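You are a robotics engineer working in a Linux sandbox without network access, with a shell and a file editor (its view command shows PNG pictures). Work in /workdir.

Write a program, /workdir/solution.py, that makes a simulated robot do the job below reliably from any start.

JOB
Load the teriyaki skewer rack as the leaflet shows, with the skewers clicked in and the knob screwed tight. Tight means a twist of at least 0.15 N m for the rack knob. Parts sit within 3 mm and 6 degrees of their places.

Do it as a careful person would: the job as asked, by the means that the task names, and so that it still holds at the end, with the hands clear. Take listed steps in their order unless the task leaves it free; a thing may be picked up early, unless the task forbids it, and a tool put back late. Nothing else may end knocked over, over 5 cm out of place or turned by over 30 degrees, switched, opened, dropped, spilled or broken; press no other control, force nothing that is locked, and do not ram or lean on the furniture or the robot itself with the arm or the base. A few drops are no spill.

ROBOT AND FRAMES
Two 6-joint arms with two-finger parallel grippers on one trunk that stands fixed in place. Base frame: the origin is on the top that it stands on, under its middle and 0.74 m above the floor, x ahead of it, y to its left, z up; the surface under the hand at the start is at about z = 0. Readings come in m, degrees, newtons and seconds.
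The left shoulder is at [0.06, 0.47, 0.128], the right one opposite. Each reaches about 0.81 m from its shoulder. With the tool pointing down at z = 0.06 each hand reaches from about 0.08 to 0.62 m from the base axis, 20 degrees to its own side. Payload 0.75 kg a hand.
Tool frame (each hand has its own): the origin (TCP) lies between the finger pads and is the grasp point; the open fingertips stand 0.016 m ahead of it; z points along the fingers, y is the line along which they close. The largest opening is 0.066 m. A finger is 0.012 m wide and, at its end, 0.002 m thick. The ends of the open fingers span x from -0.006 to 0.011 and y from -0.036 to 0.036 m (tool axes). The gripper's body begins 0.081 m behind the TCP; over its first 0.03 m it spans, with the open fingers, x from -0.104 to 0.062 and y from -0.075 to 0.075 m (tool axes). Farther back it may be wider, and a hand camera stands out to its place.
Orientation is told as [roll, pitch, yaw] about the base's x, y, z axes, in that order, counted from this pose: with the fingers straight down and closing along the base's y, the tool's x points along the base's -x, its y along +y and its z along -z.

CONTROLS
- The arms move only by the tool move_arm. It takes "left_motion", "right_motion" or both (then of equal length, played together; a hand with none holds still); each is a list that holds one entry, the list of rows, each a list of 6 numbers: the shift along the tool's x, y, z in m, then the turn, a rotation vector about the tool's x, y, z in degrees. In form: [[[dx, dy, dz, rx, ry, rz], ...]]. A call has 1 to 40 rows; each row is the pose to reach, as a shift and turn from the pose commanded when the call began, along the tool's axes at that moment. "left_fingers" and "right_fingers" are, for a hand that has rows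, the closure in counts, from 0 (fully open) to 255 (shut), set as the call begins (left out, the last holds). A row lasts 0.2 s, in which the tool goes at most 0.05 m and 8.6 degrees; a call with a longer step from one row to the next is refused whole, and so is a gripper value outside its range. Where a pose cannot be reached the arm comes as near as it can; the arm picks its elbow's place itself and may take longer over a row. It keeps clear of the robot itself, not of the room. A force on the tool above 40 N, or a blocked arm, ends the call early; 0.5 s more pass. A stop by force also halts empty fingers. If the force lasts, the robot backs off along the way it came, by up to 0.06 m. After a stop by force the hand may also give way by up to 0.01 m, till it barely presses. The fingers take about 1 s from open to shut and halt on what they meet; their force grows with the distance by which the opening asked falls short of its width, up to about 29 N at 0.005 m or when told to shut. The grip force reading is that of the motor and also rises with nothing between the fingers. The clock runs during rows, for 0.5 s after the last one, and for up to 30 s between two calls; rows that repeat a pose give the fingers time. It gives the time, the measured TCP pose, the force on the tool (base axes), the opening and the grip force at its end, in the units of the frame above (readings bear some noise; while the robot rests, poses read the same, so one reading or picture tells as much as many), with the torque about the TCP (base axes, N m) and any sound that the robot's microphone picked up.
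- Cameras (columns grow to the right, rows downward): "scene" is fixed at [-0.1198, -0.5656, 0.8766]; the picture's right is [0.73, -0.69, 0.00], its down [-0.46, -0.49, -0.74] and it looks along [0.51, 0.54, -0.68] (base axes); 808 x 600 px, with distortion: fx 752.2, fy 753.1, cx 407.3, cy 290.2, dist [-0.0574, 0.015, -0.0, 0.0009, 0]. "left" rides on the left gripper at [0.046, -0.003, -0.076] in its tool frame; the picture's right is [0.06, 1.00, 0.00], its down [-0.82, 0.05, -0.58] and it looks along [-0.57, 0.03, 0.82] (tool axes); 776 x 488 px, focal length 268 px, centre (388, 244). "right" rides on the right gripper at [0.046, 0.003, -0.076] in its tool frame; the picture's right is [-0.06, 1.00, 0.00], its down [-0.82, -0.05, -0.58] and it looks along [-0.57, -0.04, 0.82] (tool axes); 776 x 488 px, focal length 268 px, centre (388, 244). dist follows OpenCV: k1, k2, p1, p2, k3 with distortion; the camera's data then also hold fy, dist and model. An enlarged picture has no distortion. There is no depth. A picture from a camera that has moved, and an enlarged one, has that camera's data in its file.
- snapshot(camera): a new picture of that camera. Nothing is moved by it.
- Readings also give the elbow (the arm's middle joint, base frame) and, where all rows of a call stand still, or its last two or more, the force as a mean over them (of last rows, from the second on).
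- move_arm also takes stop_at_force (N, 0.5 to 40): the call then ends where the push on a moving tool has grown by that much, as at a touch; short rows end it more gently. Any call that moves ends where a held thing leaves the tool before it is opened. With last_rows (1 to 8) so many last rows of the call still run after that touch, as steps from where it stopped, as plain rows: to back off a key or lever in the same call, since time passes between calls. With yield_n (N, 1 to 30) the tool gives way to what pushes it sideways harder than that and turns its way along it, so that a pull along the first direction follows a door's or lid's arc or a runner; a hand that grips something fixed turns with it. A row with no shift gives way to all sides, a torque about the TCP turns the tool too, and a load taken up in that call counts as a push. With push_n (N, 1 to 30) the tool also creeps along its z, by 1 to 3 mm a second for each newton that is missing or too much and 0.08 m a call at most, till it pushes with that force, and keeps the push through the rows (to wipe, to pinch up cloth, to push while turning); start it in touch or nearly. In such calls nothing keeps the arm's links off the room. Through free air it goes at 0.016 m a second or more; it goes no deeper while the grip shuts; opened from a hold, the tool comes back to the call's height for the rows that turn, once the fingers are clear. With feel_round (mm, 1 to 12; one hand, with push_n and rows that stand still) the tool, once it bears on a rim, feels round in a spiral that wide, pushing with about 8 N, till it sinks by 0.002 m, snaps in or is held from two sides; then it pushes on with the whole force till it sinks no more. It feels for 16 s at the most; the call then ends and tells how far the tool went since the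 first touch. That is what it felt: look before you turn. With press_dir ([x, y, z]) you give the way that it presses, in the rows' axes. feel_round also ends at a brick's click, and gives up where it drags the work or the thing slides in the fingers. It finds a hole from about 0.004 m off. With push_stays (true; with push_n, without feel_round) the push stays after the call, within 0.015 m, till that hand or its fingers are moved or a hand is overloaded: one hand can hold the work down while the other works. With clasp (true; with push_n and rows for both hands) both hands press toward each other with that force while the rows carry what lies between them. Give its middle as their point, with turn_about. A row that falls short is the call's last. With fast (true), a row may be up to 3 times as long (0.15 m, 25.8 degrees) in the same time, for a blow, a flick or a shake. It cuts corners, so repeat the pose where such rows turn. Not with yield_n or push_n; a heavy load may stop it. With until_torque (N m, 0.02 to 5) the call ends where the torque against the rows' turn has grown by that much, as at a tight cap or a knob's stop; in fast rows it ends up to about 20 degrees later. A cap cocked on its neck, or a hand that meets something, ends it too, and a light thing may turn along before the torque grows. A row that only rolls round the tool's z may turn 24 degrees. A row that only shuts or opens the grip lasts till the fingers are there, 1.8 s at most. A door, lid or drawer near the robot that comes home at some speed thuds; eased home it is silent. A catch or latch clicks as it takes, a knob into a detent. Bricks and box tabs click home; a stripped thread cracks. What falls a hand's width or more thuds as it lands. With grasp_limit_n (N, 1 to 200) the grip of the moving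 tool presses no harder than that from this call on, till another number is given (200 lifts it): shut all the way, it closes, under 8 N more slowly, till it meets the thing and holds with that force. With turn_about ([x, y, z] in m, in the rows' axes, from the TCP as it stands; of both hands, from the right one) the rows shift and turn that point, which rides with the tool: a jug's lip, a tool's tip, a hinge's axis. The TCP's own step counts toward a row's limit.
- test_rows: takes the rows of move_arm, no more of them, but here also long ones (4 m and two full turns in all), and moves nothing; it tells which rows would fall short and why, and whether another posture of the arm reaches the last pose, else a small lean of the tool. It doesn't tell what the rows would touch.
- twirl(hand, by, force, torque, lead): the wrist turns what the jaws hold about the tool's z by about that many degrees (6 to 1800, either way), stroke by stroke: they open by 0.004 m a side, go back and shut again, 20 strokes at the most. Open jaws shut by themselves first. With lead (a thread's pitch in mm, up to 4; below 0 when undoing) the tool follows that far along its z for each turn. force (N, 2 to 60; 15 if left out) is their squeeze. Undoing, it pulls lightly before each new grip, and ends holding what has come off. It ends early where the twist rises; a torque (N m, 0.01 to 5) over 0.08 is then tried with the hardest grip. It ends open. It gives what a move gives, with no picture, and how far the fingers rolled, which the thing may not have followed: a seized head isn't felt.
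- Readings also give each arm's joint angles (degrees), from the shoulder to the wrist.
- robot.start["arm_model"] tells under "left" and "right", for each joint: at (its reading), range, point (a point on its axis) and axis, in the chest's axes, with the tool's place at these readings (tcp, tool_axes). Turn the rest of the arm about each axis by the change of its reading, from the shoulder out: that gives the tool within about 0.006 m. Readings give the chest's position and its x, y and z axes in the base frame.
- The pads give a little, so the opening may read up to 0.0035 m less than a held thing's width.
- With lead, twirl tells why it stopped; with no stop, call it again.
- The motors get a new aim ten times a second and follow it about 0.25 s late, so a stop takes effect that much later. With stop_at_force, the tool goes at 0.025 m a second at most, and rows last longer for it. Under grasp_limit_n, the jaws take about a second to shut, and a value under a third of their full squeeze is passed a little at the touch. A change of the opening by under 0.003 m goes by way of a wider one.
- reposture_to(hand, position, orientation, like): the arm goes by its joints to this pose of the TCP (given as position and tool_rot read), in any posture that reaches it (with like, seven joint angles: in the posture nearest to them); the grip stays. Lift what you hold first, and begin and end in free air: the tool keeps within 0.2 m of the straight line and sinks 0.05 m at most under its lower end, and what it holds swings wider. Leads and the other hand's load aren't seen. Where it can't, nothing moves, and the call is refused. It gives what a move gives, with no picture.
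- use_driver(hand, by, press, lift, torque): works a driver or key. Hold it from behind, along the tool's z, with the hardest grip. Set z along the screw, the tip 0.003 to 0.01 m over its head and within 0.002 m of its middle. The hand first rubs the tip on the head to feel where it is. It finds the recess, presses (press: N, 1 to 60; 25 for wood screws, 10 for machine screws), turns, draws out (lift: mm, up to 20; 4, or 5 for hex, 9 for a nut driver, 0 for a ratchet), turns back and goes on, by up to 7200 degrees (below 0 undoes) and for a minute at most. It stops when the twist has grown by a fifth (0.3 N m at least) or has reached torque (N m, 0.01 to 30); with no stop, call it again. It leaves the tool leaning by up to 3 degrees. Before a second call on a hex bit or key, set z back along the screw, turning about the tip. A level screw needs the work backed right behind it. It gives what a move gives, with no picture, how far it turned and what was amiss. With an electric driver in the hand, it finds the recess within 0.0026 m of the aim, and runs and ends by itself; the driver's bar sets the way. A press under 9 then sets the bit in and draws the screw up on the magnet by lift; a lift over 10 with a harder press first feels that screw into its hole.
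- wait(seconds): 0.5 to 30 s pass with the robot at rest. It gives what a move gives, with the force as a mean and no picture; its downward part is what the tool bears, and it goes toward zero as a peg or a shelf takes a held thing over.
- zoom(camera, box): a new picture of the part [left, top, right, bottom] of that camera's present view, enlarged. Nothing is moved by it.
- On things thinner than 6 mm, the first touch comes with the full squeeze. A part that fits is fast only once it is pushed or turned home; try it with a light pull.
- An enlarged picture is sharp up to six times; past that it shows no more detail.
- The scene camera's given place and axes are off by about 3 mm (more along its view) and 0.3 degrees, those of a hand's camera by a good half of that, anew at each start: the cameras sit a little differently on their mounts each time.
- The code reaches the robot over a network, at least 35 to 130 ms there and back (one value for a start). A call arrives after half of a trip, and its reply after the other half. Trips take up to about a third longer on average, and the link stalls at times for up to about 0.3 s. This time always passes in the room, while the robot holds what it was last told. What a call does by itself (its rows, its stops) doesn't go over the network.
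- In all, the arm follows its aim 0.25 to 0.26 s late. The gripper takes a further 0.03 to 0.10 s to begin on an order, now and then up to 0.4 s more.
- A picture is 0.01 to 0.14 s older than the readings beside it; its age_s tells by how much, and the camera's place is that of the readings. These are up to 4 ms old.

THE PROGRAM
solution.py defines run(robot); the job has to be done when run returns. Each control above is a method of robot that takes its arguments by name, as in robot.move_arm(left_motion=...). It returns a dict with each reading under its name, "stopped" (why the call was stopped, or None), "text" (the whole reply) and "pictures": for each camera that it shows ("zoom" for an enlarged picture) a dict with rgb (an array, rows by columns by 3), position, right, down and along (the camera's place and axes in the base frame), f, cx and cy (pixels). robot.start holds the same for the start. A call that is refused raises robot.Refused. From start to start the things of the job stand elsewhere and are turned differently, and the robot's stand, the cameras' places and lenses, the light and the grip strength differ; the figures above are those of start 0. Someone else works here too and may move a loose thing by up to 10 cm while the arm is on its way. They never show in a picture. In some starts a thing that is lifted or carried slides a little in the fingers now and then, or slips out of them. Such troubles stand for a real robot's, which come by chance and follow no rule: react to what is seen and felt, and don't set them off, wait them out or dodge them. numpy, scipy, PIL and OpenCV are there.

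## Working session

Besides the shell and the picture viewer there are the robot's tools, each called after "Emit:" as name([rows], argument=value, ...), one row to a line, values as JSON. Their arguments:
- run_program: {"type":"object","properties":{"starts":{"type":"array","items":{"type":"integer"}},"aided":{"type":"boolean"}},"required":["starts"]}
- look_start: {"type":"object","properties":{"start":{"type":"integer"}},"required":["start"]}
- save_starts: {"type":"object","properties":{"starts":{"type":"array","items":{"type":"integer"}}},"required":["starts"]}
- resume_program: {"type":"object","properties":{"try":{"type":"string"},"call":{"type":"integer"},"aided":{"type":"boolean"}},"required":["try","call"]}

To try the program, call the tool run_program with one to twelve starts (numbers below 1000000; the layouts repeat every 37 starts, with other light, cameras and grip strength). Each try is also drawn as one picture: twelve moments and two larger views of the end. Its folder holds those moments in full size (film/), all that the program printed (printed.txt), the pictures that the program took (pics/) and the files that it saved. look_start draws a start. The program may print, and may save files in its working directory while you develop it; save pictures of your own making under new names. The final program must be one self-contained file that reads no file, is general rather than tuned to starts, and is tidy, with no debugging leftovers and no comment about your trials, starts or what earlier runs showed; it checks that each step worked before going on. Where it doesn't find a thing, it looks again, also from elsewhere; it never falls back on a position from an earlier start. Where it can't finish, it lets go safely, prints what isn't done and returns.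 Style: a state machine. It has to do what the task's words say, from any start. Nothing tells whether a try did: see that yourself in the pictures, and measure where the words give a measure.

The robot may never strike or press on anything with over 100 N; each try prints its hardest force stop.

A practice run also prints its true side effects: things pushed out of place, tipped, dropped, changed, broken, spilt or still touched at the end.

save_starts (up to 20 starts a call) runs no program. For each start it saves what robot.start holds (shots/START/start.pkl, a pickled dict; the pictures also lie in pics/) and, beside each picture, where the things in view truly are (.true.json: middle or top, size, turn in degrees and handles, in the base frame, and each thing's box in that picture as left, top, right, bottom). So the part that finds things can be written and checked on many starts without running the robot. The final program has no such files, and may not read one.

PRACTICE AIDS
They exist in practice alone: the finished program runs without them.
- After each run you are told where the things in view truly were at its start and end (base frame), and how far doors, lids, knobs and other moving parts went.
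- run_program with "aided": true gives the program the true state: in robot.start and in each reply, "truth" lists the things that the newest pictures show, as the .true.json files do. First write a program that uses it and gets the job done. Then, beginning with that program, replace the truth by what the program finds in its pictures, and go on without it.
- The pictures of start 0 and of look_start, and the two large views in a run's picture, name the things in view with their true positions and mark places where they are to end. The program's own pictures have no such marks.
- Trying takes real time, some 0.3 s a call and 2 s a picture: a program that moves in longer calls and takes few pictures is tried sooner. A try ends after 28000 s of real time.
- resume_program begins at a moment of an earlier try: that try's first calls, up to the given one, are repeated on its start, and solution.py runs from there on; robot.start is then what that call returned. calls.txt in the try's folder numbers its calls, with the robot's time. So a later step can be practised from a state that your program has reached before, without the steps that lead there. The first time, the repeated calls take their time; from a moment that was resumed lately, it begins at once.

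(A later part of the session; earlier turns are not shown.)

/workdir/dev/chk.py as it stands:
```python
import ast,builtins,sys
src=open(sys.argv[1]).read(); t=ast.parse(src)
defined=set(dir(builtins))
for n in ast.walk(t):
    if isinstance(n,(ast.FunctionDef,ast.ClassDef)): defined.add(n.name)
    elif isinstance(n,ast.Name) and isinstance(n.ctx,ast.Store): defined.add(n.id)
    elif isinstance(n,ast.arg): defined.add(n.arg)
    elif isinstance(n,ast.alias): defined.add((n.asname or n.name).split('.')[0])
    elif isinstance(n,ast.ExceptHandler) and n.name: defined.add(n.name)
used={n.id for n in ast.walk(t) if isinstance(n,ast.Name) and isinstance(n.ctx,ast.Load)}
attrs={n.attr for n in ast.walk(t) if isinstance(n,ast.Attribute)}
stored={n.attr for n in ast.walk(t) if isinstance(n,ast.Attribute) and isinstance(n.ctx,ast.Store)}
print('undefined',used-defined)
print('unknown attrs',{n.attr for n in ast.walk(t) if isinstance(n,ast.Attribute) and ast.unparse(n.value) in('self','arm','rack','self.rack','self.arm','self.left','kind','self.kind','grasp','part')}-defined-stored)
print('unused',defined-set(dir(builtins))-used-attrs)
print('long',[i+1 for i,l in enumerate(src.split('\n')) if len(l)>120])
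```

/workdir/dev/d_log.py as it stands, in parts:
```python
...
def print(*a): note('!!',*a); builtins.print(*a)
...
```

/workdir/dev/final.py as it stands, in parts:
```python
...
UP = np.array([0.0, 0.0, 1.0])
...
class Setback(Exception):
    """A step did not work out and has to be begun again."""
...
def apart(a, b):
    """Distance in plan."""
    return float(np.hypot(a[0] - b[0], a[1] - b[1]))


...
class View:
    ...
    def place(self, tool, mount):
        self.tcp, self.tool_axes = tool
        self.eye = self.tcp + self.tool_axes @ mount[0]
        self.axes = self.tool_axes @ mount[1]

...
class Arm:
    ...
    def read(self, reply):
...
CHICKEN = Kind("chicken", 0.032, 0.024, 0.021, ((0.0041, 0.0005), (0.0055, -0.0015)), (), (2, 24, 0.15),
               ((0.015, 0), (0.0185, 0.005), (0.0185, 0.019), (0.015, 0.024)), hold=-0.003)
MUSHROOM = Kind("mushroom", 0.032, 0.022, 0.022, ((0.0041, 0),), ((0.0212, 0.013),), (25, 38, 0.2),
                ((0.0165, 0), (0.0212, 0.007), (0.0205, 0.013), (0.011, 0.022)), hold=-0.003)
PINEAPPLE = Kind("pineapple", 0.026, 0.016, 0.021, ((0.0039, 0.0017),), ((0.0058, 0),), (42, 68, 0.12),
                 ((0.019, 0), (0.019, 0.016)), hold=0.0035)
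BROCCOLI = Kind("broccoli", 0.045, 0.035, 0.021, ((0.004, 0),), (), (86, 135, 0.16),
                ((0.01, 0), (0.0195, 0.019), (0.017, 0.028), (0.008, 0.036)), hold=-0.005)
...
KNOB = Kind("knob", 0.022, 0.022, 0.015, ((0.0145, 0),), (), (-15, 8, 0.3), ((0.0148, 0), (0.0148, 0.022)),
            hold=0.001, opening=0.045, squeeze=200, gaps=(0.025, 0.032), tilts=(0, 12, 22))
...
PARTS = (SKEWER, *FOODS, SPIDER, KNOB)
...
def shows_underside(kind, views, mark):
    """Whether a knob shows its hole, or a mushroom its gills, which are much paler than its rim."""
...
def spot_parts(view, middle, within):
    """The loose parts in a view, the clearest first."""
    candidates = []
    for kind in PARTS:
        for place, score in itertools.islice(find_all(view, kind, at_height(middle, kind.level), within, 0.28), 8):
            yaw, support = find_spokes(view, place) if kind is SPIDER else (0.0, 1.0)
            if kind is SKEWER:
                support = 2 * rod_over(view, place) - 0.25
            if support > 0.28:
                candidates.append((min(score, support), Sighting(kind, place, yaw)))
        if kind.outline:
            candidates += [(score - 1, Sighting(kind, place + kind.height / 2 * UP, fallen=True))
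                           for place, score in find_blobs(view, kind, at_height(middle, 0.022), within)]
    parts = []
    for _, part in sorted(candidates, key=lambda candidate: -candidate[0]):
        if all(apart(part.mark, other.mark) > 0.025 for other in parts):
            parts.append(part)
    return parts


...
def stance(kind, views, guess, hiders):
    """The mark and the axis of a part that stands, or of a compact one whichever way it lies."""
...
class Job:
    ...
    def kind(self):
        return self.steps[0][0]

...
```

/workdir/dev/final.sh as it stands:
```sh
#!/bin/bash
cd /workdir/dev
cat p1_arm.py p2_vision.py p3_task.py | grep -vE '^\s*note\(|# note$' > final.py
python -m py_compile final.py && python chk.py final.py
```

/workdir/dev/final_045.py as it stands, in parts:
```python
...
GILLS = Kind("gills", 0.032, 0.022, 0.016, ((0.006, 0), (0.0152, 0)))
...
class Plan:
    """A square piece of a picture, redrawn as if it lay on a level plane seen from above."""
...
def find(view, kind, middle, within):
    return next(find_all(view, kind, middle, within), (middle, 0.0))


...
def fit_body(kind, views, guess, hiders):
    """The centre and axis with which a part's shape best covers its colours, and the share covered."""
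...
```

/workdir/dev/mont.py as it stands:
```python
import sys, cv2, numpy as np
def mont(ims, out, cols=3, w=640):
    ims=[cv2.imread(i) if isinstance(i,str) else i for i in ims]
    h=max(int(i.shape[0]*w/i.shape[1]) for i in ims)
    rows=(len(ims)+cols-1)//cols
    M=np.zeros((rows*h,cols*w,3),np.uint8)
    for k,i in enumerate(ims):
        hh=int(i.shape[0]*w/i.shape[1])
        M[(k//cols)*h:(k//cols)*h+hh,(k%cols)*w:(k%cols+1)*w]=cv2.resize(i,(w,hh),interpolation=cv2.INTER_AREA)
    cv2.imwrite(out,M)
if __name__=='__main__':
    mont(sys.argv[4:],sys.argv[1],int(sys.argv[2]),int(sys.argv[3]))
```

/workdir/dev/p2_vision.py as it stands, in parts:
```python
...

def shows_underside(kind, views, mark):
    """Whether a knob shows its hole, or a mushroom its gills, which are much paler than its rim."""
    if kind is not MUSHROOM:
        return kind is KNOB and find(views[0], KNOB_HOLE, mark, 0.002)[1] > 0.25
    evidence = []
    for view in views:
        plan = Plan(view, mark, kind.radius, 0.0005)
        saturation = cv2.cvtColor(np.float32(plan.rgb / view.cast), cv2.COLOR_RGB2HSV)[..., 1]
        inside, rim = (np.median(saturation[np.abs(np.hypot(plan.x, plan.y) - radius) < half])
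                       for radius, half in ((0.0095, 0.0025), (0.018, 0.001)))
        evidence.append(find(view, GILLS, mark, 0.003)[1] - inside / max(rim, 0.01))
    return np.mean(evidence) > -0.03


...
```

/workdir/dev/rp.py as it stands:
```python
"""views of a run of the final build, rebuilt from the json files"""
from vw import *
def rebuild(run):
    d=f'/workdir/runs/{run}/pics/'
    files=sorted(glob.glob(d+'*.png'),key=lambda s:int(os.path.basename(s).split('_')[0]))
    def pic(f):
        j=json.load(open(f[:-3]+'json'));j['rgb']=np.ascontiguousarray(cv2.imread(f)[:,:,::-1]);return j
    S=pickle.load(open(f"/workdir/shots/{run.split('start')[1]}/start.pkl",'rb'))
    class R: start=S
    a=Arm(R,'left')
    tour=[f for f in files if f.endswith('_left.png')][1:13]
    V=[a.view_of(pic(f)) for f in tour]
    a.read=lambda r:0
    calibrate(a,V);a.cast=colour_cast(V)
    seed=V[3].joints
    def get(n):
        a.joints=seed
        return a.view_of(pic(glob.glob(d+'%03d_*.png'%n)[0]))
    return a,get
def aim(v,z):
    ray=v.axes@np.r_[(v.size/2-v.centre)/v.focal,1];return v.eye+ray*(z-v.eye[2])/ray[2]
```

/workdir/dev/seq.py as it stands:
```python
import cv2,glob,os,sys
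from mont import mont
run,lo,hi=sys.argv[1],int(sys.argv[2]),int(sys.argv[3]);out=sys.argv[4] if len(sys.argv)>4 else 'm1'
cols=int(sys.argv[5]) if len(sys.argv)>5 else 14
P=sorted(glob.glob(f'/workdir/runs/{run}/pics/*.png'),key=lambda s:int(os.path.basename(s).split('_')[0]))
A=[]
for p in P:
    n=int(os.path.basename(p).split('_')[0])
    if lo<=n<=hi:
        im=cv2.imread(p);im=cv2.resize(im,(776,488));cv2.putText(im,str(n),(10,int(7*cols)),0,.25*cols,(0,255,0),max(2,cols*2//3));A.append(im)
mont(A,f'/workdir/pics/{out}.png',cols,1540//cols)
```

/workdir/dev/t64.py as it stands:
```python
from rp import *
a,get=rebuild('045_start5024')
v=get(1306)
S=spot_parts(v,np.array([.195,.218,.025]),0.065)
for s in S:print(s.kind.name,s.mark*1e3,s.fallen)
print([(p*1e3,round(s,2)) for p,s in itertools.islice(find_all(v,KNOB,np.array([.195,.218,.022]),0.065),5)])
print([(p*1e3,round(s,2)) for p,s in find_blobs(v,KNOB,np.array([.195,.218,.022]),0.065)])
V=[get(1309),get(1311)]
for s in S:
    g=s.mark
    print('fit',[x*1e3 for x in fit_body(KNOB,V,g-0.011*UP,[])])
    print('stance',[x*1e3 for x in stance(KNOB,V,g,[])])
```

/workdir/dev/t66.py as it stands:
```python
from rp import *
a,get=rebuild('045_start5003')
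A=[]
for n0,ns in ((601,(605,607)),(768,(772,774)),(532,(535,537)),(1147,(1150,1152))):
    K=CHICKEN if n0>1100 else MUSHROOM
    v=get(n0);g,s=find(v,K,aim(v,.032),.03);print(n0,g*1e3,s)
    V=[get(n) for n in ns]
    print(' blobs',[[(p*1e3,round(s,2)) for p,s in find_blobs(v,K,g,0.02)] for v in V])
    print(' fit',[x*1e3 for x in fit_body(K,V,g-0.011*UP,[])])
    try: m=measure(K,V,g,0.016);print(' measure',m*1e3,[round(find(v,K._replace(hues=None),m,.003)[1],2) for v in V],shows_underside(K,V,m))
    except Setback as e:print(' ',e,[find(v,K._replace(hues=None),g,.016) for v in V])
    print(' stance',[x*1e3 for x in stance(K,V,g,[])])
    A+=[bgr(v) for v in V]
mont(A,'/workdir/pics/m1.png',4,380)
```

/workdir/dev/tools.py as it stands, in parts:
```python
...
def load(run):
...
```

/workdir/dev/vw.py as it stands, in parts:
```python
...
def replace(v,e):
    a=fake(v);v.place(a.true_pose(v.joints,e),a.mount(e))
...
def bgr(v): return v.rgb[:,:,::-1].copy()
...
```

```bash
cd /workdir/dev; sed -n 1,50p p3_task.py; sed -n 186,200p p3_task.py; git -C /workdir status 2>/dev/null | head -3; ./final.sh; cmp final.py final_045.py && echo same
```

```text
def measure(kind, views, guess, within):
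    """The place of a mark in space, from views taken side by side."""
    least, kind = 0.43 if kind is BROCCOLI else 0.2, kind._replace(hues=None)
    guess = max((guess + rise * UP for rise in (0, -0.008, 0.008)),
                key=lambda level: sum(find(view, kind, level, within)[1] for view in views))
    for _ in range(2):
        places, scores = zip(*(find(view, kind, guess, within) for view in views))
        eyes = np.array([view.eye for view in views])
        rays = unit(np.array(places) - eyes)
        place = meet(eyes, rays)[0]
        miss = np.linalg.norm(np.cross(place - eyes, rays), axis=1).max()
        note('measure', kind.name, place * 1e3, np.array(scores), round(miss * 1e3, 2))
        if min(scores) < least or miss > 0.0015 or abs(place[2] - guess[2]) > 0.02:
            raise Setback(f"the {kind.name} cannot be measured")
        guess = place
    return guess


def appearances(kind, view, guess):
    """How a standing part may look. A ferrule shows the rim of its hole, or its own foot, or neither."""
    if kind is not SKEWER:
        return [kind]
    sunk, bare = (find(view, looks._replace(hues=None), guess, 0.016)[1] for looks in (SKEWER, BARE_FERRULE))
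    return [SKEWER if sunk > 1.4 * bare else BARE_FERRULE, FERRULE]


def stance(kind, views, guess, hiders):
    """The mark and the axis of a part that stands, or of a compact one whichever way it lies."""
    centre, axis, share = guess - kind.height / 2 * UP, UP, 0.0
    if kind.outline and (kind is not MUSHROOM or any(any(find_blobs(view, kind, guess, 0.02)) for view in views)):
        centre, axis, share = fit_body(kind, views, centre, hiders)
        note('fit', centre * 1e3, 'tilt', round(np.degrees(np.arccos(axis[2]))), round(bearing(axis)), round(share, 2))
    if share < -0.2:
        raise Setback(f"the colours are not those of the {kind.name}")
    if axis[2] > (0.68 if kind is BROCCOLI else 0.5) or share < 0.35:
        pairs = itertools.combinations(views, 2)
        for pair, looks in itertools.product(pairs, appearances(kind, views[0], guess)):
            with contextlib.suppress(Setback):
                mark = measure(looks, pair, guess, 0.016)
                return (mark - kind.height * UP, -UP) if shows_underside(kind, pair, mark) else (mark, UP)
    if share < 0.35:
        raise Setback(f"the {kind.name} cannot be measured")
    if kind is BROCCOLI:
        axis = unit(at_height(axis, min(axis[2], RESTING_SLOPE * np.hypot(*axis[:2]))))
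    return centre + kind.height / 2 * axis, axis


def flat_stance(views, part):

    def sight_hub(self):
        """Measures the spider's hub and the stud in it, or the knob; returns how far that is above its place."""
        hub, views = self.stud + HUB_TOP * UP, []
        for aside in (-0.025, 0.025):
            self.arm.watch(hub + 0.011 * UP, aside=aside)
            views.append(self.arm.look_closely([hub, hub + KNOB.height * UP], 0.024))
        self.capped = max(find(views[0], KNOB, hub + (KNOB.height + rise) * UP, 0.007)[1] for rise in (0, 0.006)) > 0.2
        kind, guess = (KNOB, hub + KNOB.height * UP) if self.capped else (SPIDER, hub)
        top = tip = measure(kind, views, guess, 0.006)
        if not self.capped:
            tip = np.mean([find(view, STUD, top + (STUD_TOP - HUB_TOP) * UP, 0.0017)[0] for view in views], axis=0)
        note('hub', (top - guess) * 1e3, (tip - top) * 1e3)
        self.stud = at_height(tip, self.stud[2] if self.capped else top[2] - HUB_TOP)
        return top[2] - guess[2]
undefined set()
unknown attrs {'_replace'}
unused {'_', '__init__', 'run'}
long []
same
```

```bash
cd /workdir/dev; python - <<'E'
def edit(fn,*pairs):
    s=open(fn).read()
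    for a,b in pairs:
        assert s.count(a)==1,(s.count(a),a)
        s=s.replace(a,b)
    open(fn,'w').write(s)
edit('p2_vision.py',
('''    """The loose parts in a view, the clearest first."""''','''    """The loose parts in a view, the clearest first. A second knob right beside the first is its shadow."""'''),
('''        if all(apart(part.mark, other.mark) > 0.025 for other in parts):''',
'''        if all(apart(part.mark, other.mark) > (0.06 if part.kind is other.kind is KNOB else 0.025) for other in parts):'''))
edit('p3_task.py',
('def measure(kind, views, guess, within):','def measure(kind, views, guess, within, least=0.2):'),
('''    """The place of a mark in space, from views taken side by side."""''','''    """The place of a mark in space, from views taken side by side. The thing's foot cannot be under the table."""'''),
('0.43 if kind is BROCCOLI else 0.2, kind._replace','0.43 if kind is BROCCOLI else least, kind._replace'),
('abs(place[2] - guess[2]) > 0.02:\n            raise Setback(f"the {kind.name} cannot','abs(place[2] - guess[2]) > 0.02 or place[2] < kind.height - 0.014:\n            raise Setback(f"the {kind.name} cannot'),
('''    if axis[2] > (0.68 if kind is BROCCOLI else 0.5) or share < 0.35:
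''','''    stands = axis[2] > (0.68 if kind is BROCCOLI else 0.5) or share < 0.35
    # Glare bleaches colours, so a clear round hole on top counts for more than they do.
    if stands or kind in (CHICKEN, MUSHROOM, PINEAPPLE):
'''),
('''                mark = measure(looks, pair, guess, 0.016)
                return (mark - kind.height * UP, -UP) if shows_underside(kind, pair, mark) else (mark, UP)
''','''                mark = measure(looks, pair, guess, 0.016, least=0.2 if stands else 0.31)
                if not shows_underside(kind, pair, mark):
                    return mark, UP
                if stands:
                    return mark - kind.height * UP, -UP
                break
'''))
E
./final.sh; diff final_045.py final.py; python t64.py; python t66.py | grep stance
cat > t70.py <<'E'
from vw import *
import final_045 as old
from multiprocessing import Pool
K={k.name:k for k in PARTS};KO={k.name:k for k in old.PARTS}
R=pickle.load(open('t67.pkl','rb'));O=pickle.load(open('t68.pkl','rb'))
I=[i for i,o in enumerate(O) if (o[8] and o[8][1][2]<.5 and o[8][2]>=.35 and o[1] in('chicken','mushroom','pineapple')) or (o[7] and o[7][0][2]-K[o[1]].height<-.009)]
def f(i):
    name,k,W,g,t=R[i];out=[]
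    for fn,kind in((old.stance,KO[k]),(stance,K[k])):
        try: out.append(round(float(fn(kind,W,g,[])[1][2]),2))
        except (Setback,old.Setback): out.append(None)
    return name,k,W[0].n,O[i][4],out
cv2.setNumThreads(1)
X=Pool(2).map(f,I,2);print(len(X))
for x in X:
    if x[4][0]!=x[4][1]:print(x)
E
time OMP_NUM_THREADS=1 OPENBLAS_NUM_THREADS=1 python t70.py
cat > t71.py <<'E'
from rp import *
a,get=rebuild('045_start5003')
for ns in ((897,899,901,903),(949,951,953,955)):
    V=[get(n) for n in ns];g=aim(V[0],.03)
    try: print(ns,g,stance(MUSHROOM,V,g,[]))
    except Setback as e:print(ns,g,e)
E
python t71.py
```

```text
undefined set()
unknown attrs {'_replace'}
unused {'__init__', 'run', '_'}
long []
877c877
<     """The loose parts in a view, the clearest first."""
---
>     """The loose parts in a view, the clearest first. A second knob right beside the first is its shadow."""
891c891
<         if all(apart(part.mark, other.mark) > 0.025 for other in parts):
---
>         if all(apart(part.mark, other.mark) > (0.06 if part.kind is other.kind is KNOB else 0.025) for other in parts):
904,906c904,906
< def measure(kind, views, guess, within):
<     """The place of a mark in space, from views taken side by side."""
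<     least, kind = 0.43 if kind is BROCCOLI else 0.2, kind._replace(hues=None)
---
> def measure(kind, views, guess, within, least=0.2):
>     """The place of a mark in space, from views taken side by side. The thing's foot cannot be under the table."""
>     least, kind = 0.43 if kind is BROCCOLI else least, kind._replace(hues=None)
915c915
<         if min(scores) < least or miss > 0.0015 or abs(place[2] - guess[2]) > 0.02:
---
>         if min(scores) < least or miss > 0.0015 or abs(place[2] - guess[2]) > 0.02 or place[2] < kind.height - 0.014:
936c936,938
<     if axis[2] > (0.68 if kind is BROCCOLI else 0.5) or share < 0.35:
---
>     stands = axis[2] > (0.68 if kind is BROCCOLI else 0.5) or share < 0.35
>     # Glare bleaches colours, so a clear round hole on top counts for more than they do.
>     if stands or kind in (CHICKEN, MUSHROOM, PINEAPPLE):
940,941c942,947
<                 mark = measure(looks, pair, guess, 0.016)
<                 return (mark - kind.height * UP, -UP) if shows_underside(kind, pair, mark) else (mark, UP)
---
>                 mark = measure(looks, pair, guess, 0.016, least=0.2 if stands else 0.31)
>                 if not shows_underside(kind, pair, mark):
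>                     return mark, UP
>                 if stands:
>                     return mark - kind.height * UP, -UP
>                 break
knob [196.38 217.94  22.  ] False
[(array([196.38, 217.94,  22.  ]), 0.55), (array([170.64, 216.62,  22.  ]), 0.29), (array([194.58, 219.64,  22.  ]), 0.29), (array([193.39, 219.95,  22.  ]), 0.28), (array([194.5 , 223.11,  22.  ]), 0.27)]
[(array([195.96, 217.74,  22.  ]), 0.86)]
fit [array([196.34, 217.4 ,  12.36]), array([-144.95,  166.57,  975.32]), np.float64(590.5191745643102)]
stance [array([196.1 , 217.73,  23.14]), array([   0.,    0., 1000.])]
 stance [array([ 236.47, -101.65,   32.8 ]), array([   0.,    0., 1000.])]
 stance [array([ 236.43, -101.6 ,   32.95]), array([   0.,    0., 1000.])]
 stance [array([234.86, -30.5 ,  31.62]), array([   0.,    0., 1000.])]
 stance [array([176.71,  77.89,  24.28]), array([   0.,    0., 1000.])]
42
('032_start7', 'pineapple', 1190, 180, [0.48, 1.0])
('043_start1071', 'chicken', 785, 0, [0.37, 1.0])
(897, 899, 901, 903) [0.14 0.05 0.03] (array([0.14, 0.05, 0.  ]), array([-0.01,  0.  , -1.  ]))
(949, 951, 953, 955) [0.17 0.16 0.03] (array([0.17, 0.16, 0.02]), array([0., 0., 1.]))
real	0m46.353s
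user	1m27.817s
sys	0m1.229s
```

```bash
cd /workdir/dev; python seq.py 045_start5009 280 1700 m1 16; python seq.py 045_start5000 900 1500 m2 14
```

```text
(no output)
```

View /workdir/pics/m1.png

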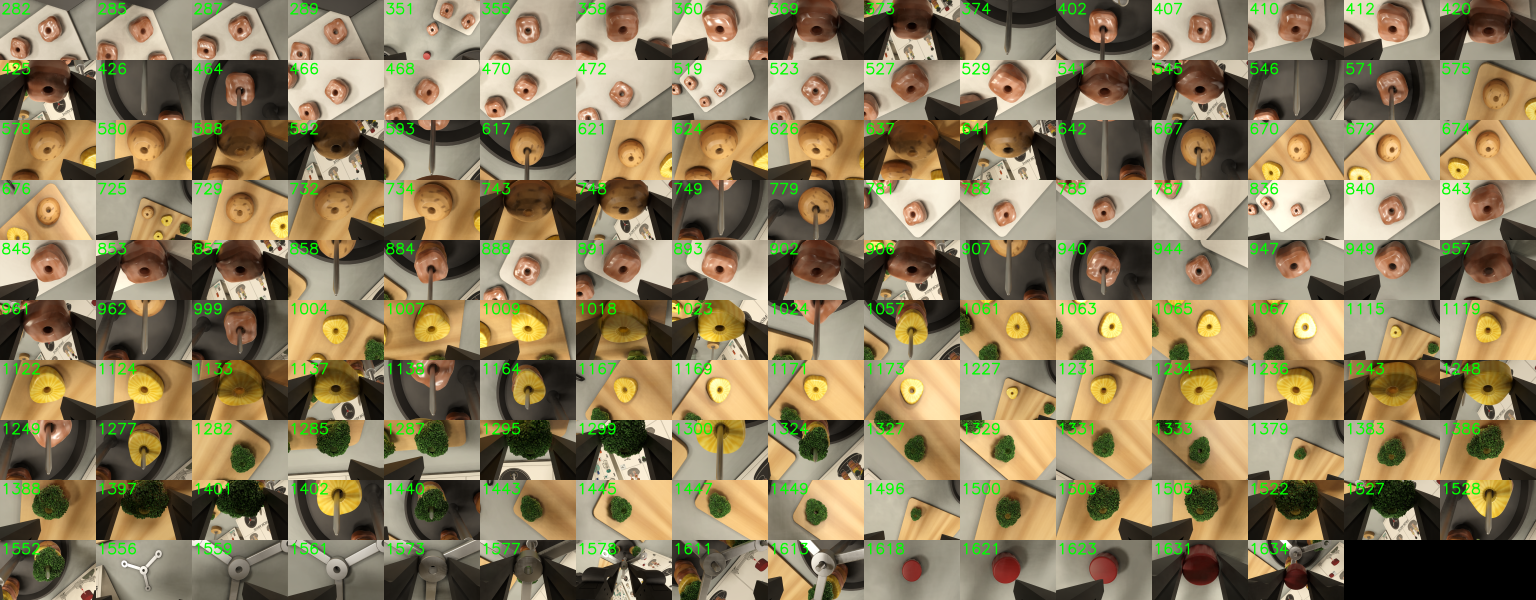

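View /workdir/pics/m2.png

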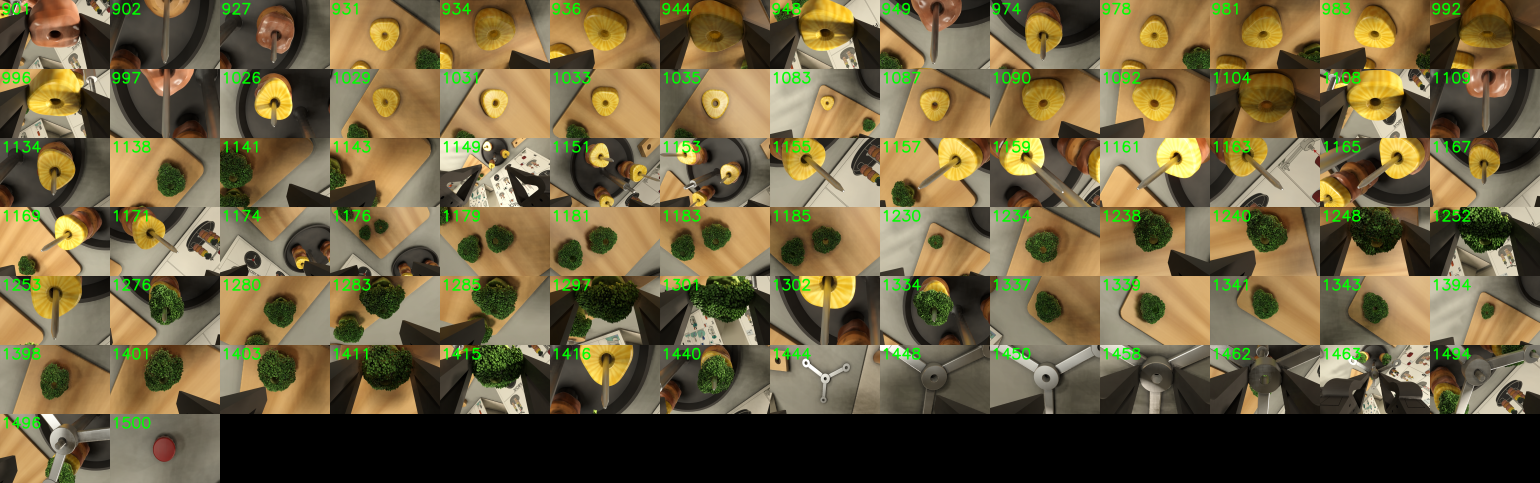

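```bash
cd /workdir/dev; cat > t72.py <<'E'
from rp import *
import final_045 as old
def ev(view,mark):
    plan = Plan(view, mark, MUSHROOM.radius, 0.0005)
    saturation = cv2.cvtColor(np.float32(plan.rgb / view.cast), cv2.COLOR_RGB2HSV)[..., 1]
    inside, rim = (np.median(saturation[np.abs(np.hypot(plan.x, plan.y) - radius) < half]) for radius, half in ((0.0095, 0.0025), (0.018, 0.001)))
    return np.array([find(view, GILLS, mark, 0.003)[1],inside,rim])
if __name__=='__main__':
  a,get=rebuild('045_start5003');A=[]
  for ns in ((897,899,901,903),(949,951,953,955),(605,607),(772,774)):
    V=[get(n) for n in ns];g=aim(V[0],.03);A+=[bgr(v) for v in V]
    print(ns,old.stance(old.MUSHROOM,V,g,[]),fit_body(MUSHROOM,V,g-.011*UP,[]))
    for pair in itertools.combinations(V,2):
        try: m=measure(MUSHROOM,pair,g,.016)
        except Setback: print('  -');continue
        print('  ',m*1e3,round(min(find(v,MUSHROOM._replace(hues=None),m,.002)[1] for v in pair),2),shows_underside(MUSHROOM,pair,m),[ev(v,m) for v in pair])
  mont(A,'/workdir/pics/m1.png',4,380)
E
python t72.py
```

```text
(897, 899, 901, 903) (array([0.14, 0.05, 0.  ]), array([-0.01,  0.  , -1.  ])) (array([0.14, 0.05, 0.01]), array([-0.01,  0.  , -1.  ]), np.float64(0.821042024547199))
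   [140.64  46.56  22.36] 0.43 True [array([0.33, 0.16, 0.59]), array([0.33, 0.15, 0.56])]
   [140.71  46.7   22.53] 0.43 True [array([0.33, 0.16, 0.59]), array([0.32, 0.12, 0.58])]
   [141.29  47.11  24.48] 0.43 True [array([0.33, 0.16, 0.6 ]), array([0.32, 0.09, 0.63])]
   [140.8   46.46  21.99] 0.43 True [array([0.34, 0.15, 0.56]), array([0.31, 0.12, 0.57])]
   [141.26  46.63  20.93] 0.42 True [array([0.33, 0.15, 0.55]), array([0.33, 0.09, 0.61])]
   [141.03  47.    22.91] 0.42 True [array([0.33, 0.12, 0.56]), array([0.33, 0.09, 0.63])]
(949, 951, 953, 955) (array([0.17, 0.16, 0.  ]), array([-0.01, -0.05, -1.  ])) (array([0.17, 0.16, 0.01]), array([-0.01, -0.05, -1.  ]), np.float64(0.8015951405242141))
   [174.64 157.3   21.18] 0.45 False [array([0.32, 0.18, 0.59]), array([0.24, 0.18, 0.54])]
   [174.69 157.5   21.54] 0.46 True [array([0.31, 0.18, 0.59]), array([0.31, 0.14, 0.56])]
   [175.14 157.7   22.53] 0.44 True [array([0.32, 0.18, 0.59]), array([0.33, 0.1 , 0.62])]
   [174.8  157.17  20.91] 0.46 True [array([0.24, 0.18, 0.54]), array([0.3 , 0.14, 0.56])]
   [175.09 157.52  20.66] 0.44 True [array([0.24, 0.18, 0.53]), array([0.33, 0.1 , 0.61])]
   [174.98 157.63  21.62] 0.44 True [array([0.3 , 0.14, 0.55]), array([0.34, 0.1 , 0.62])]
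(605, 607) (array([ 0.23, -0.09,  0.02]), array([-0.17,  0.23, -0.96])) (array([ 0.24, -0.09,  0.03]), array([-0.17,  0.23, -0.96]), np.float64(0.5818608572200757))
   [ 236.51 -101.73   32.69] 0.37 False [array([0.23, 0.21, 0.44]), array([0.17, 0.3 , 0.42])]
(772, 774) (array([ 0.23, -0.09,  0.02]), array([-0.17,  0.19, -0.97])) (array([ 0.24, -0.09,  0.03]), array([-0.17,  0.19, -0.97]), np.float64(0.5960727546769566))
   [ 236.55 -101.85   32.63] 0.36 False [array([0.24, 0.25, 0.45]), array([0.15, 0.21, 0.38])]
```

View /workdir/pics/m1.png

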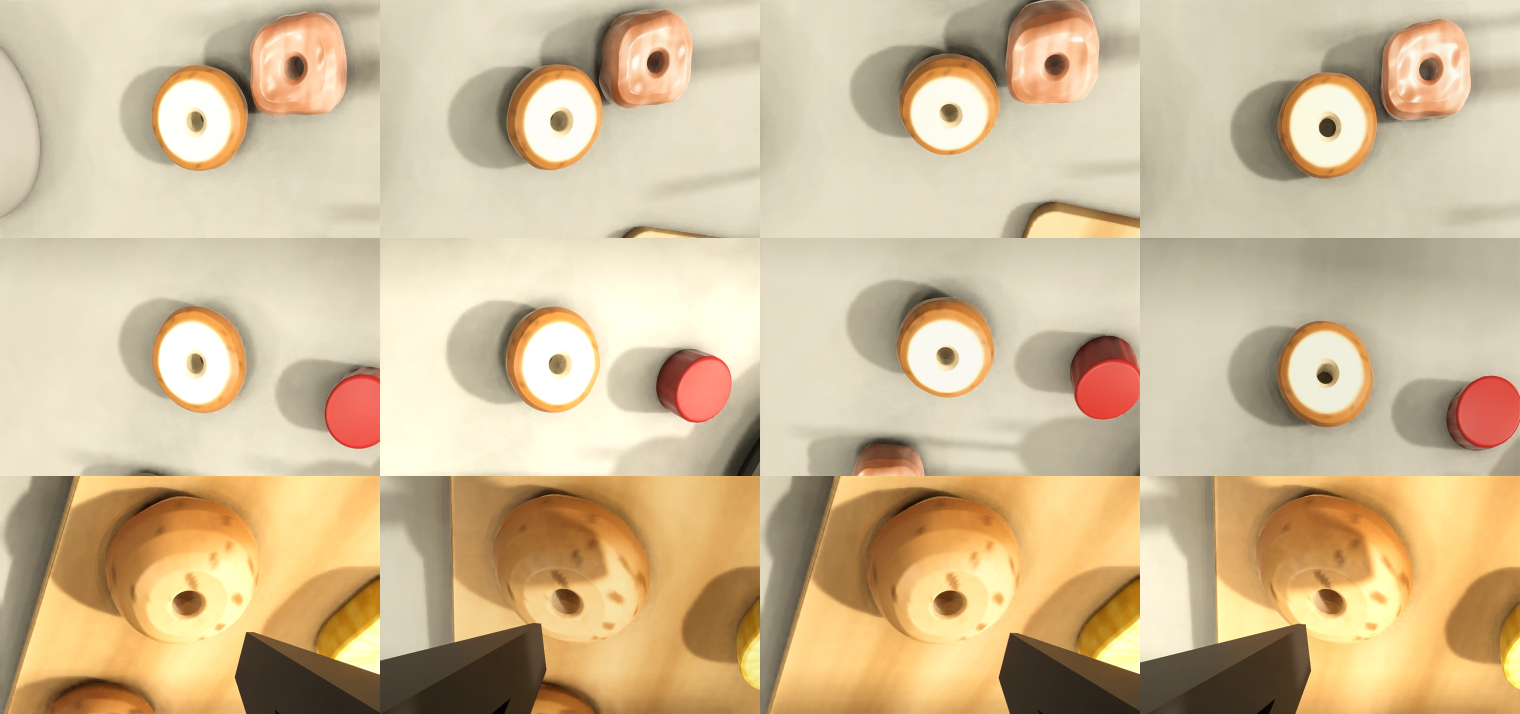

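```bash
cd /workdir/dev; cat > t73.py <<'E'
from rp import *
from multiprocessing import Pool
R=pickle.load(open('t67.pkl','rb'));O=pickle.load(open('t68.pkl','rb'))
C=[(o[0],o[2],o[4],r[2],o[7][0]) for r,o in zip(R,O) if o[1]=='mushroom' and o[7] and o[4] is not None]
a,get=rebuild('045_start5003')
for ns,t in (((897,899,901,903),180),((949,951,953,955),180),((605,607),0),((772,774),0),((535,537),0),((654,656),0),((1006,1008),0)):
    V=[get(n) for n in ns];C.append(('5003',ns[0],t,V,measure(MUSHROOM,V[:2],aim(V[0],.03),.016)))
def ev(view,mark):
    plan = Plan(view, mark, MUSHROOM.radius, 0.0005);o=[find(view, GILLS, mark, 0.003)[1]]
    s1,s2=(cv2.cvtColor(np.float32(plan.rgb / c), cv2.COLOR_RGB2HSV)[..., 1] for c in (view.cast,1))
    for s in (s1,np.minimum(s1,s2)):
        inside, rim = (np.median(s[np.abs(np.hypot(plan.x, plan.y) - radius) < half]) for radius, half in ((0.0095, 0.0025), (0.018, 0.001)))
        o.append(o[0]-inside/max(rim,.01))
    view.__dict__.pop('_rgb',None)
    return o
def f(i):
    c=C[i];E=np.array([ev(v,c[4]) for v in c[3]])
    return c[:3],np.array([(p+q)/2 for p,q in itertools.combinations(E,2)])
cv2.setNumThreads(1)
X=Pool(2).map(f,range(len(C)),4)
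for j,n in enumerate(('rings','old','new')):
    up=sorted((e[:,j].max().round(2).item(),c) for c,e in X if c[2]<90)[-5:];dn=sorted((e[:,j].min().round(2).item(),c) for c,e in X if c[2]>90)[:5]
    print(n,'\n upright max',up,'\n flipped min',dn)
E
time OMP_NUM_THREADS=1 OPENBLAS_NUM_THREADS=1 python t73.py
```

```text
rings 
 upright max [(0.31, ('032_start121', 459, 0)), (0.31, ('032_start121', 731, 0)), (0.31, ('032_start2', 645, 0)), (0.31, ('033_start189', 592, 0)), (0.31, ('044_start121', 554, 0))] 
 flipped min [(0.25, ('032_start41', 1030, 180)), (0.25, ('032_start41', 1089, 180)), (0.25, ('032_start41', 1121, 180)), (0.25, ('032_start7', 699, 180)), (0.26, ('032_start41', 1060, 180))]
old 
 upright max [(-0.13, ('032_start121', 563, 0)), (-0.09, ('032_start121', 459, 0)), (-0.09, ('044_start121', 443, 0)), (-0.05, ('032_start121', 731, 0)), (-0.05, ('044_start121', 554, 0))] 
 flipped min [(-0.18, ('032_start7', 671, 180)), (-0.16, ('032_start7', 699, 180)), (-0.09, ('032_start41', 1089, 180)), (-0.05, ('032_start41', 968, 180)), (-0.05, ('032_start41', 1001, 180))]
new 
 upright max [(-0.13, ('032_start121', 563, 0)), (-0.09, ('032_start121', 459, 0)), (-0.09, ('044_start121', 443, 0)), (-0.05, ('032_start121', 731, 0)), (-0.05, ('044_start121', 554, 0))] 
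 flipped min [(-0.18, ('032_start7', 671, 180)), (-0.16, ('032_start7', 699, 180)), (-0.04, ('032_start41', 1089, 180)), (-0.01, ('032_start41', 1030, 180)), (-0.0, ('032_start41', 968, 180))]
real	0m26.691s
user	0m41.586s
sys	0m0.720s
```

```bash
cd /workdir/dev; python - <<'E'
def edit(fn,*pairs):
    s=open(fn).read()
    for a,b in pairs:
        assert s.count(a)==1,(s.count(a),a)
        s=s.replace(a,b)
    open(fn,'w').write(s)
edit('p2_vision.py',
('def shows_underside(kind, views, mark):','def shows_underside(kind, views, mark, suspected):'),
('return np.mean(evidence) > -0.03','return np.mean(evidence) > (-0.26 if suspected else -0.03)'))
edit('p3_task.py',('shows_underside(kind, pair, mark):','shows_underside(kind, pair, mark, suspected=not stands):'))
E
grep -n "shows_underside" p*.py; ./final.sh; sed -i 's/,shows_underside(K,V,m))/)/' t66.py; python t66.py | grep stance; python t71.py; OMP_NUM_THREADS=1 OPENBLAS_NUM_THREADS=1 python t70.py
cat > t74.py <<'E'
from rp import *
a,get=rebuild('045_start5024')
V=[get(1309),get(1311)]
print('shadow aim ->',[x*1e3 for x in stance(KNOB,V,np.array([.17064,.21662,.022]),[])])
E
python t74.py; python seq.py 045_start5022 280 1500 m1 16; python seq.py 045_start5018 950 1300 m2 10
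```

```text
p2_vision.py:338:def shows_underside(kind, views, mark, suspected):
p3_task.py:44:                if not shows_underside(kind, pair, mark, suspected=not stands):
undefined set()
unknown attrs {'_replace'}
unused {'_', 'run', '__init__'}
long []
 stance [array([ 236.47, -101.65,   32.8 ]), array([   0.,    0., 1000.])]
 stance [array([ 236.43, -101.6 ,   32.95]), array([   0.,    0., 1000.])]
 stance [array([234.86, -30.5 ,  31.62]), array([   0.,    0., 1000.])]
 stance [array([176.71,  77.89,  24.28]), array([   0.,    0., 1000.])]
(897, 899, 901, 903) [0.14 0.05 0.03] (array([0.14, 0.05, 0.  ]), array([-0.01,  0.  , -1.  ]))
(949, 951, 953, 955) [0.17 0.16 0.03] (array([0.17, 0.16, 0.  ]), array([-0.01, -0.05, -1.  ]))
42
('032_start7', 'pineapple', 1190, 180, [0.48, 1.0])
('043_start1071', 'chicken', 785, 0, [0.37, 1.0])
shadow aim -> [array([194.67, 219.38,  23.59]), array([-120.67,  171.3 ,  977.8 ])]
```

View /workdir/pics/m1.png

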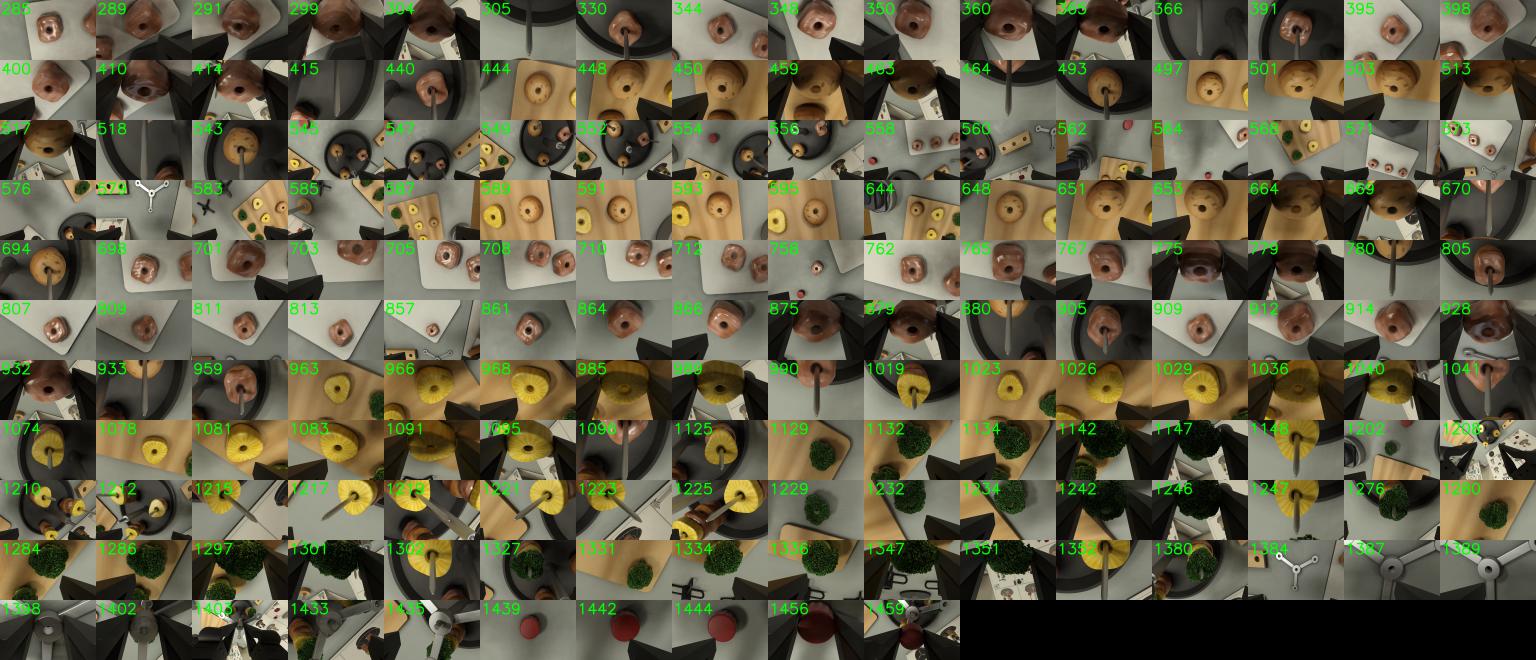

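View /workdir/pics/m2.png

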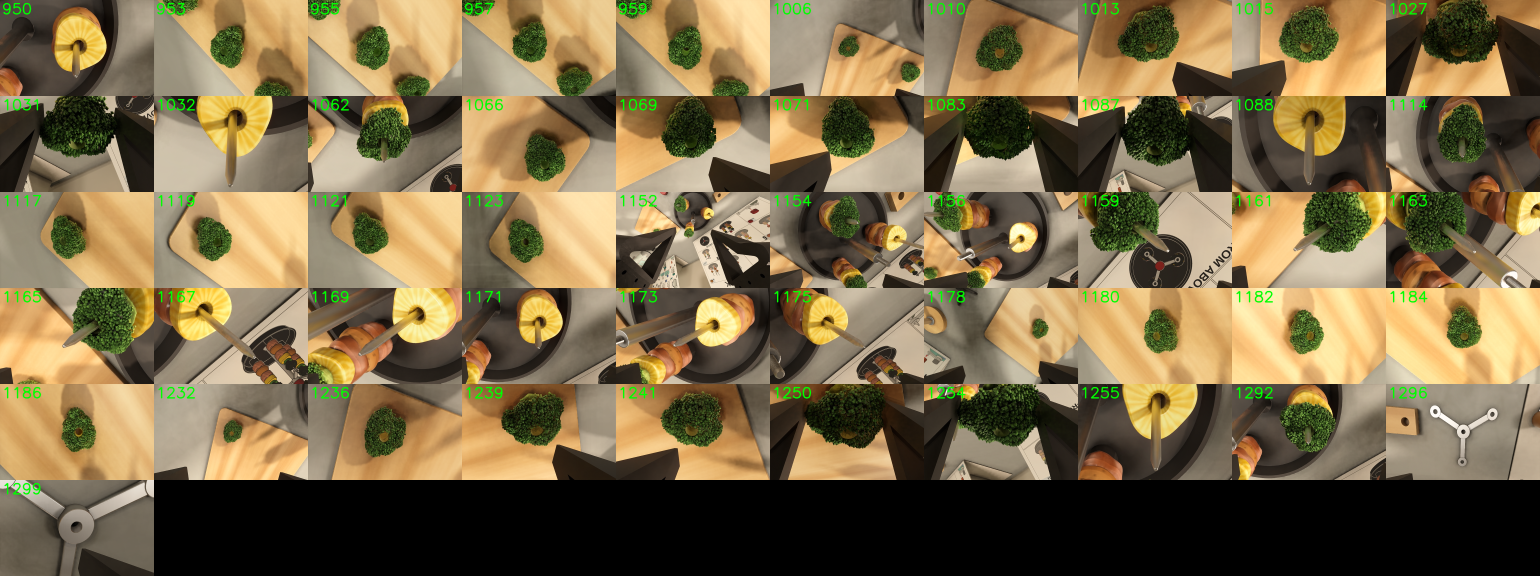

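```bash
cd /workdir/dev; ./final.sh && cp final.py ../solution.py; md5sum ../solution.py; sed -n '/^def stance/,/^def flat_stance/p' ../solution.py; grep -nE "note\(|open\(|pickle|truth" ../solution.py
```

```text
undefined set()
unknown attrs {'_replace'}
unused {'__init__', 'run', '_'}
long []
9d0821f15b9c9b37c130882fc96ea67a  ../solution.py
def stance(kind, views, guess, hiders):
    """The mark and the axis of a part that stands, or of a compact one whichever way it lies."""
    centre, axis, share = guess - kind.height / 2 * UP, UP, 0.0
    if kind.outline and (kind is not MUSHROOM or any(any(find_blobs(view, kind, guess, 0.02)) for view in views)):
        centre, axis, share = fit_body(kind, views, centre, hiders)
    if share < -0.2:
        raise Setback(f"the colours are not those of the {kind.name}")
    stands = axis[2] > (0.68 if kind is BROCCOLI else 0.5) or share < 0.35
    # Glare bleaches colours, so a clear round hole on top counts for more than they do.
    if stands or kind in (CHICKEN, MUSHROOM, PINEAPPLE):
        pairs = itertools.combinations(views, 2)
        for pair, looks in itertools.product(pairs, appearances(kind, views[0], guess)):
            with contextlib.suppress(Setback):
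                mark = measure(looks, pair, guess, 0.016, least=0.2 if stands else 0.31)
                if not shows_underside(kind, pair, mark, suspected=not stands):
                    return mark, UP
                if stands:
                    return mark - kind.height * UP, -UP
                break
    if share < 0.35:
        raise Setback(f"the {kind.name} cannot be measured")
    if kind is BROCCOLI:
        axis = unit(at_height(axis, min(axis[2], RESTING_SLOPE * np.hypot(*axis[:2]))))
    return centre + kind.height / 2 * axis, axis


def flat_stance(views, part):
```

Emit:
run_program(starts=[5024,5003])

```text
start 5024: the program ran to its end; ended at 1848 s after 1457 calls; force stops 0; side effects: none; picture: runs/047_start5024/film.png
truly, at the start (base frame, m): skewer rack middle [0.361, 0.145, 0.094], turned -90.0 degrees; chicken chunk middle [0.192, 0.458, 0.02], turned 119.0 degrees; chicken chunk middle [0.227, 0.395, 0.02], turned 166.0 degrees; chicken chunk middle [0.262, 0.332, 0.02], turned -147.0 degrees; mushroom cap middle [0.24, -0.011, 0.021], turned 117.0 degrees; mushroom cap middle [0.235, -0.083, 0.021], turned 164.0 degrees; mushroom cap middle [0.229, -0.154, 0.021], turned -149.0 degrees; chicken chunk middle [0.255, 0.493, 0.02], turned -179.0 degrees; chicken chunk middle [0.29, 0.43, 0.02], turned -132.0 degrees; chicken chunk middle [0.325, 0.366, 0.02], turned -85.0 degrees; pineapple chunk middle [0.31, -0.016, 0.018], turned 179.0 degrees; pineapple chunk middle [0.305, -0.09, 0.018], turned -134.0 degrees; pineapple chunk middle [0.301, -0.162, 0.018], turned -87.0 degrees; broccoli crown middle [0.384, -0.022, 0.029], turned -150.0 degrees; broccoli crown middle [0.378, -0.093, 0.029], turned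 -103.0 degrees; broccoli crown middle [0.372, -0.165, 0.029], turned -56.0 degrees
truly, at the end (base frame, m): skewer rack middle [0.361, 0.145, 0.094], turned -90.0 degrees; chicken chunk middle [0.389, 0.194, 0.088], turned 59.0 degrees; chicken chunk middle [0.389, 0.094, 0.042], turned 133.0 degrees; chicken chunk middle [0.389, 0.094, 0.088], turned -150.0 degrees; mushroom cap middle [0.389, 0.094, 0.065], turned 142.0 degrees; mushroom cap middle [0.303, 0.144, 0.065], turned -178.0 degrees; mushroom cap middle [0.389, 0.194, 0.065], turned -136.0 degrees; chicken chunk middle [0.303, 0.144, 0.042], turned 127.0 degrees; chicken chunk middle [0.389, 0.195, 0.042], turned 171.0 degrees; chicken chunk middle [0.302, 0.144, 0.088], turned -119.0 degrees; pineapple chunk middle [0.387, 0.093, 0.108], turned -166.0 degrees; pineapple chunk middle [0.302, 0.142, 0.108], turned -120.0 degrees; pineapple chunk middle [0.389, 0.193, 0.108], turned -80.0 degrees; broccoli crown middle [0.389, 0.096, 0.135], turned -146.0 degrees; broccoli crown middle [0.302, 0.146, 0.135], turned -93.0 degrees; broccoli crown middle [0.388, 0.195, 0.135], turned -28.0 degrees
approach: the mushroom cannot be measured
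The knob is down and tightened with 0.26 N m.

start 5003: the program ran to its end; ended at 2119 s after 1487 calls; force stops 0; side effects: none; picture: runs/047_start5003/film.png
truly, at the start (base frame, m): skewer rack middle [0.389, 0.14, 0.094], turned -94.0 degrees; chicken chunk middle [0.226, 0.492, 0.02], turned 83.0 degrees; chicken chunk middle [0.217, 0.421, 0.02], turned 130.0 degrees; chicken chunk middle [0.208, 0.349, 0.02], turned 177.0 degrees; mushroom cap middle [0.225, -0.036, 0.021], turned 122.0 degrees; mushroom cap middle [0.227, -0.108, 0.021], turned 169.0 degrees; mushroom cap middle [0.228, -0.18, 0.021], turned -144.0 degrees; chicken chunk middle [0.297, 0.483, 0.02], turned 145.0 degrees; chicken chunk middle [0.288, 0.412, 0.02], turned -168.0 degrees; chicken chunk middle [0.28, 0.34, 0.02], turned -121.0 degrees; pineapple chunk middle [0.296, -0.035, 0.018], turned -176.0 degrees; pineapple chunk middle [0.297, -0.108, 0.018], turned -129.0 degrees; pineapple chunk middle [0.3, -0.181, 0.018], turned -82.0 degrees; broccoli crown middle [0.37, -0.033, 0.029], turned -145.0 degrees; broccoli crown middle [0.37, -0.105, 0.029], turned -98.0 degrees; broccoli crown middle [0.371, -0.178, 0.029], turned -51.0 degrees
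truly, at the end (base frame, m): skewer rack middle [0.389, 0.14, 0.094], turned -94.0 degrees; chicken chunk middle [0.415, 0.089, 0.042], turned -46.0 degrees; chicken chunk middle [0.423, 0.187, 0.042], turned 158.0 degrees; mushroom cap middle [0.415, 0.088, 0.065], turned 147.0 degrees; mushroom cap middle [0.332, 0.146, 0.065], turned -165.0 degrees; mushroom cap middle [0.422, 0.189, 0.065], turned -106.0 degrees; chicken chunk middle [0.331, 0.145, 0.088], turned 89.0 degrees; chicken chunk middle [0.416, 0.088, 0.088], turned 157.0 degrees; chicken chunk middle [0.423, 0.188, 0.088], turned -154.0 degrees; pineapple chunk middle [0.413, 0.089, 0.108], turned -160.0 degrees; pineapple chunk middle [0.33, 0.143, 0.108], turned -115.0 degrees; pineapple chunk middle [0.423, 0.187, 0.108], turned -68.0 degrees; broccoli crown middle [0.415, 0.088, 0.135], turned -124.0 degrees; broccoli crown middle [0.331, 0.145, 0.135], turned -85.0 degrees; broccoli crown middle [0.422, 0.188, 0.135], turned -8.0 degrees; skewer brace middle [0.374, 0.142, 0.169], turned -95.0 degrees
pick: stopped in row 10 (left hand): the held thing left the tool; the commanded pose is now the measured one
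The knob is down and tightened with 0.37 N m.
```

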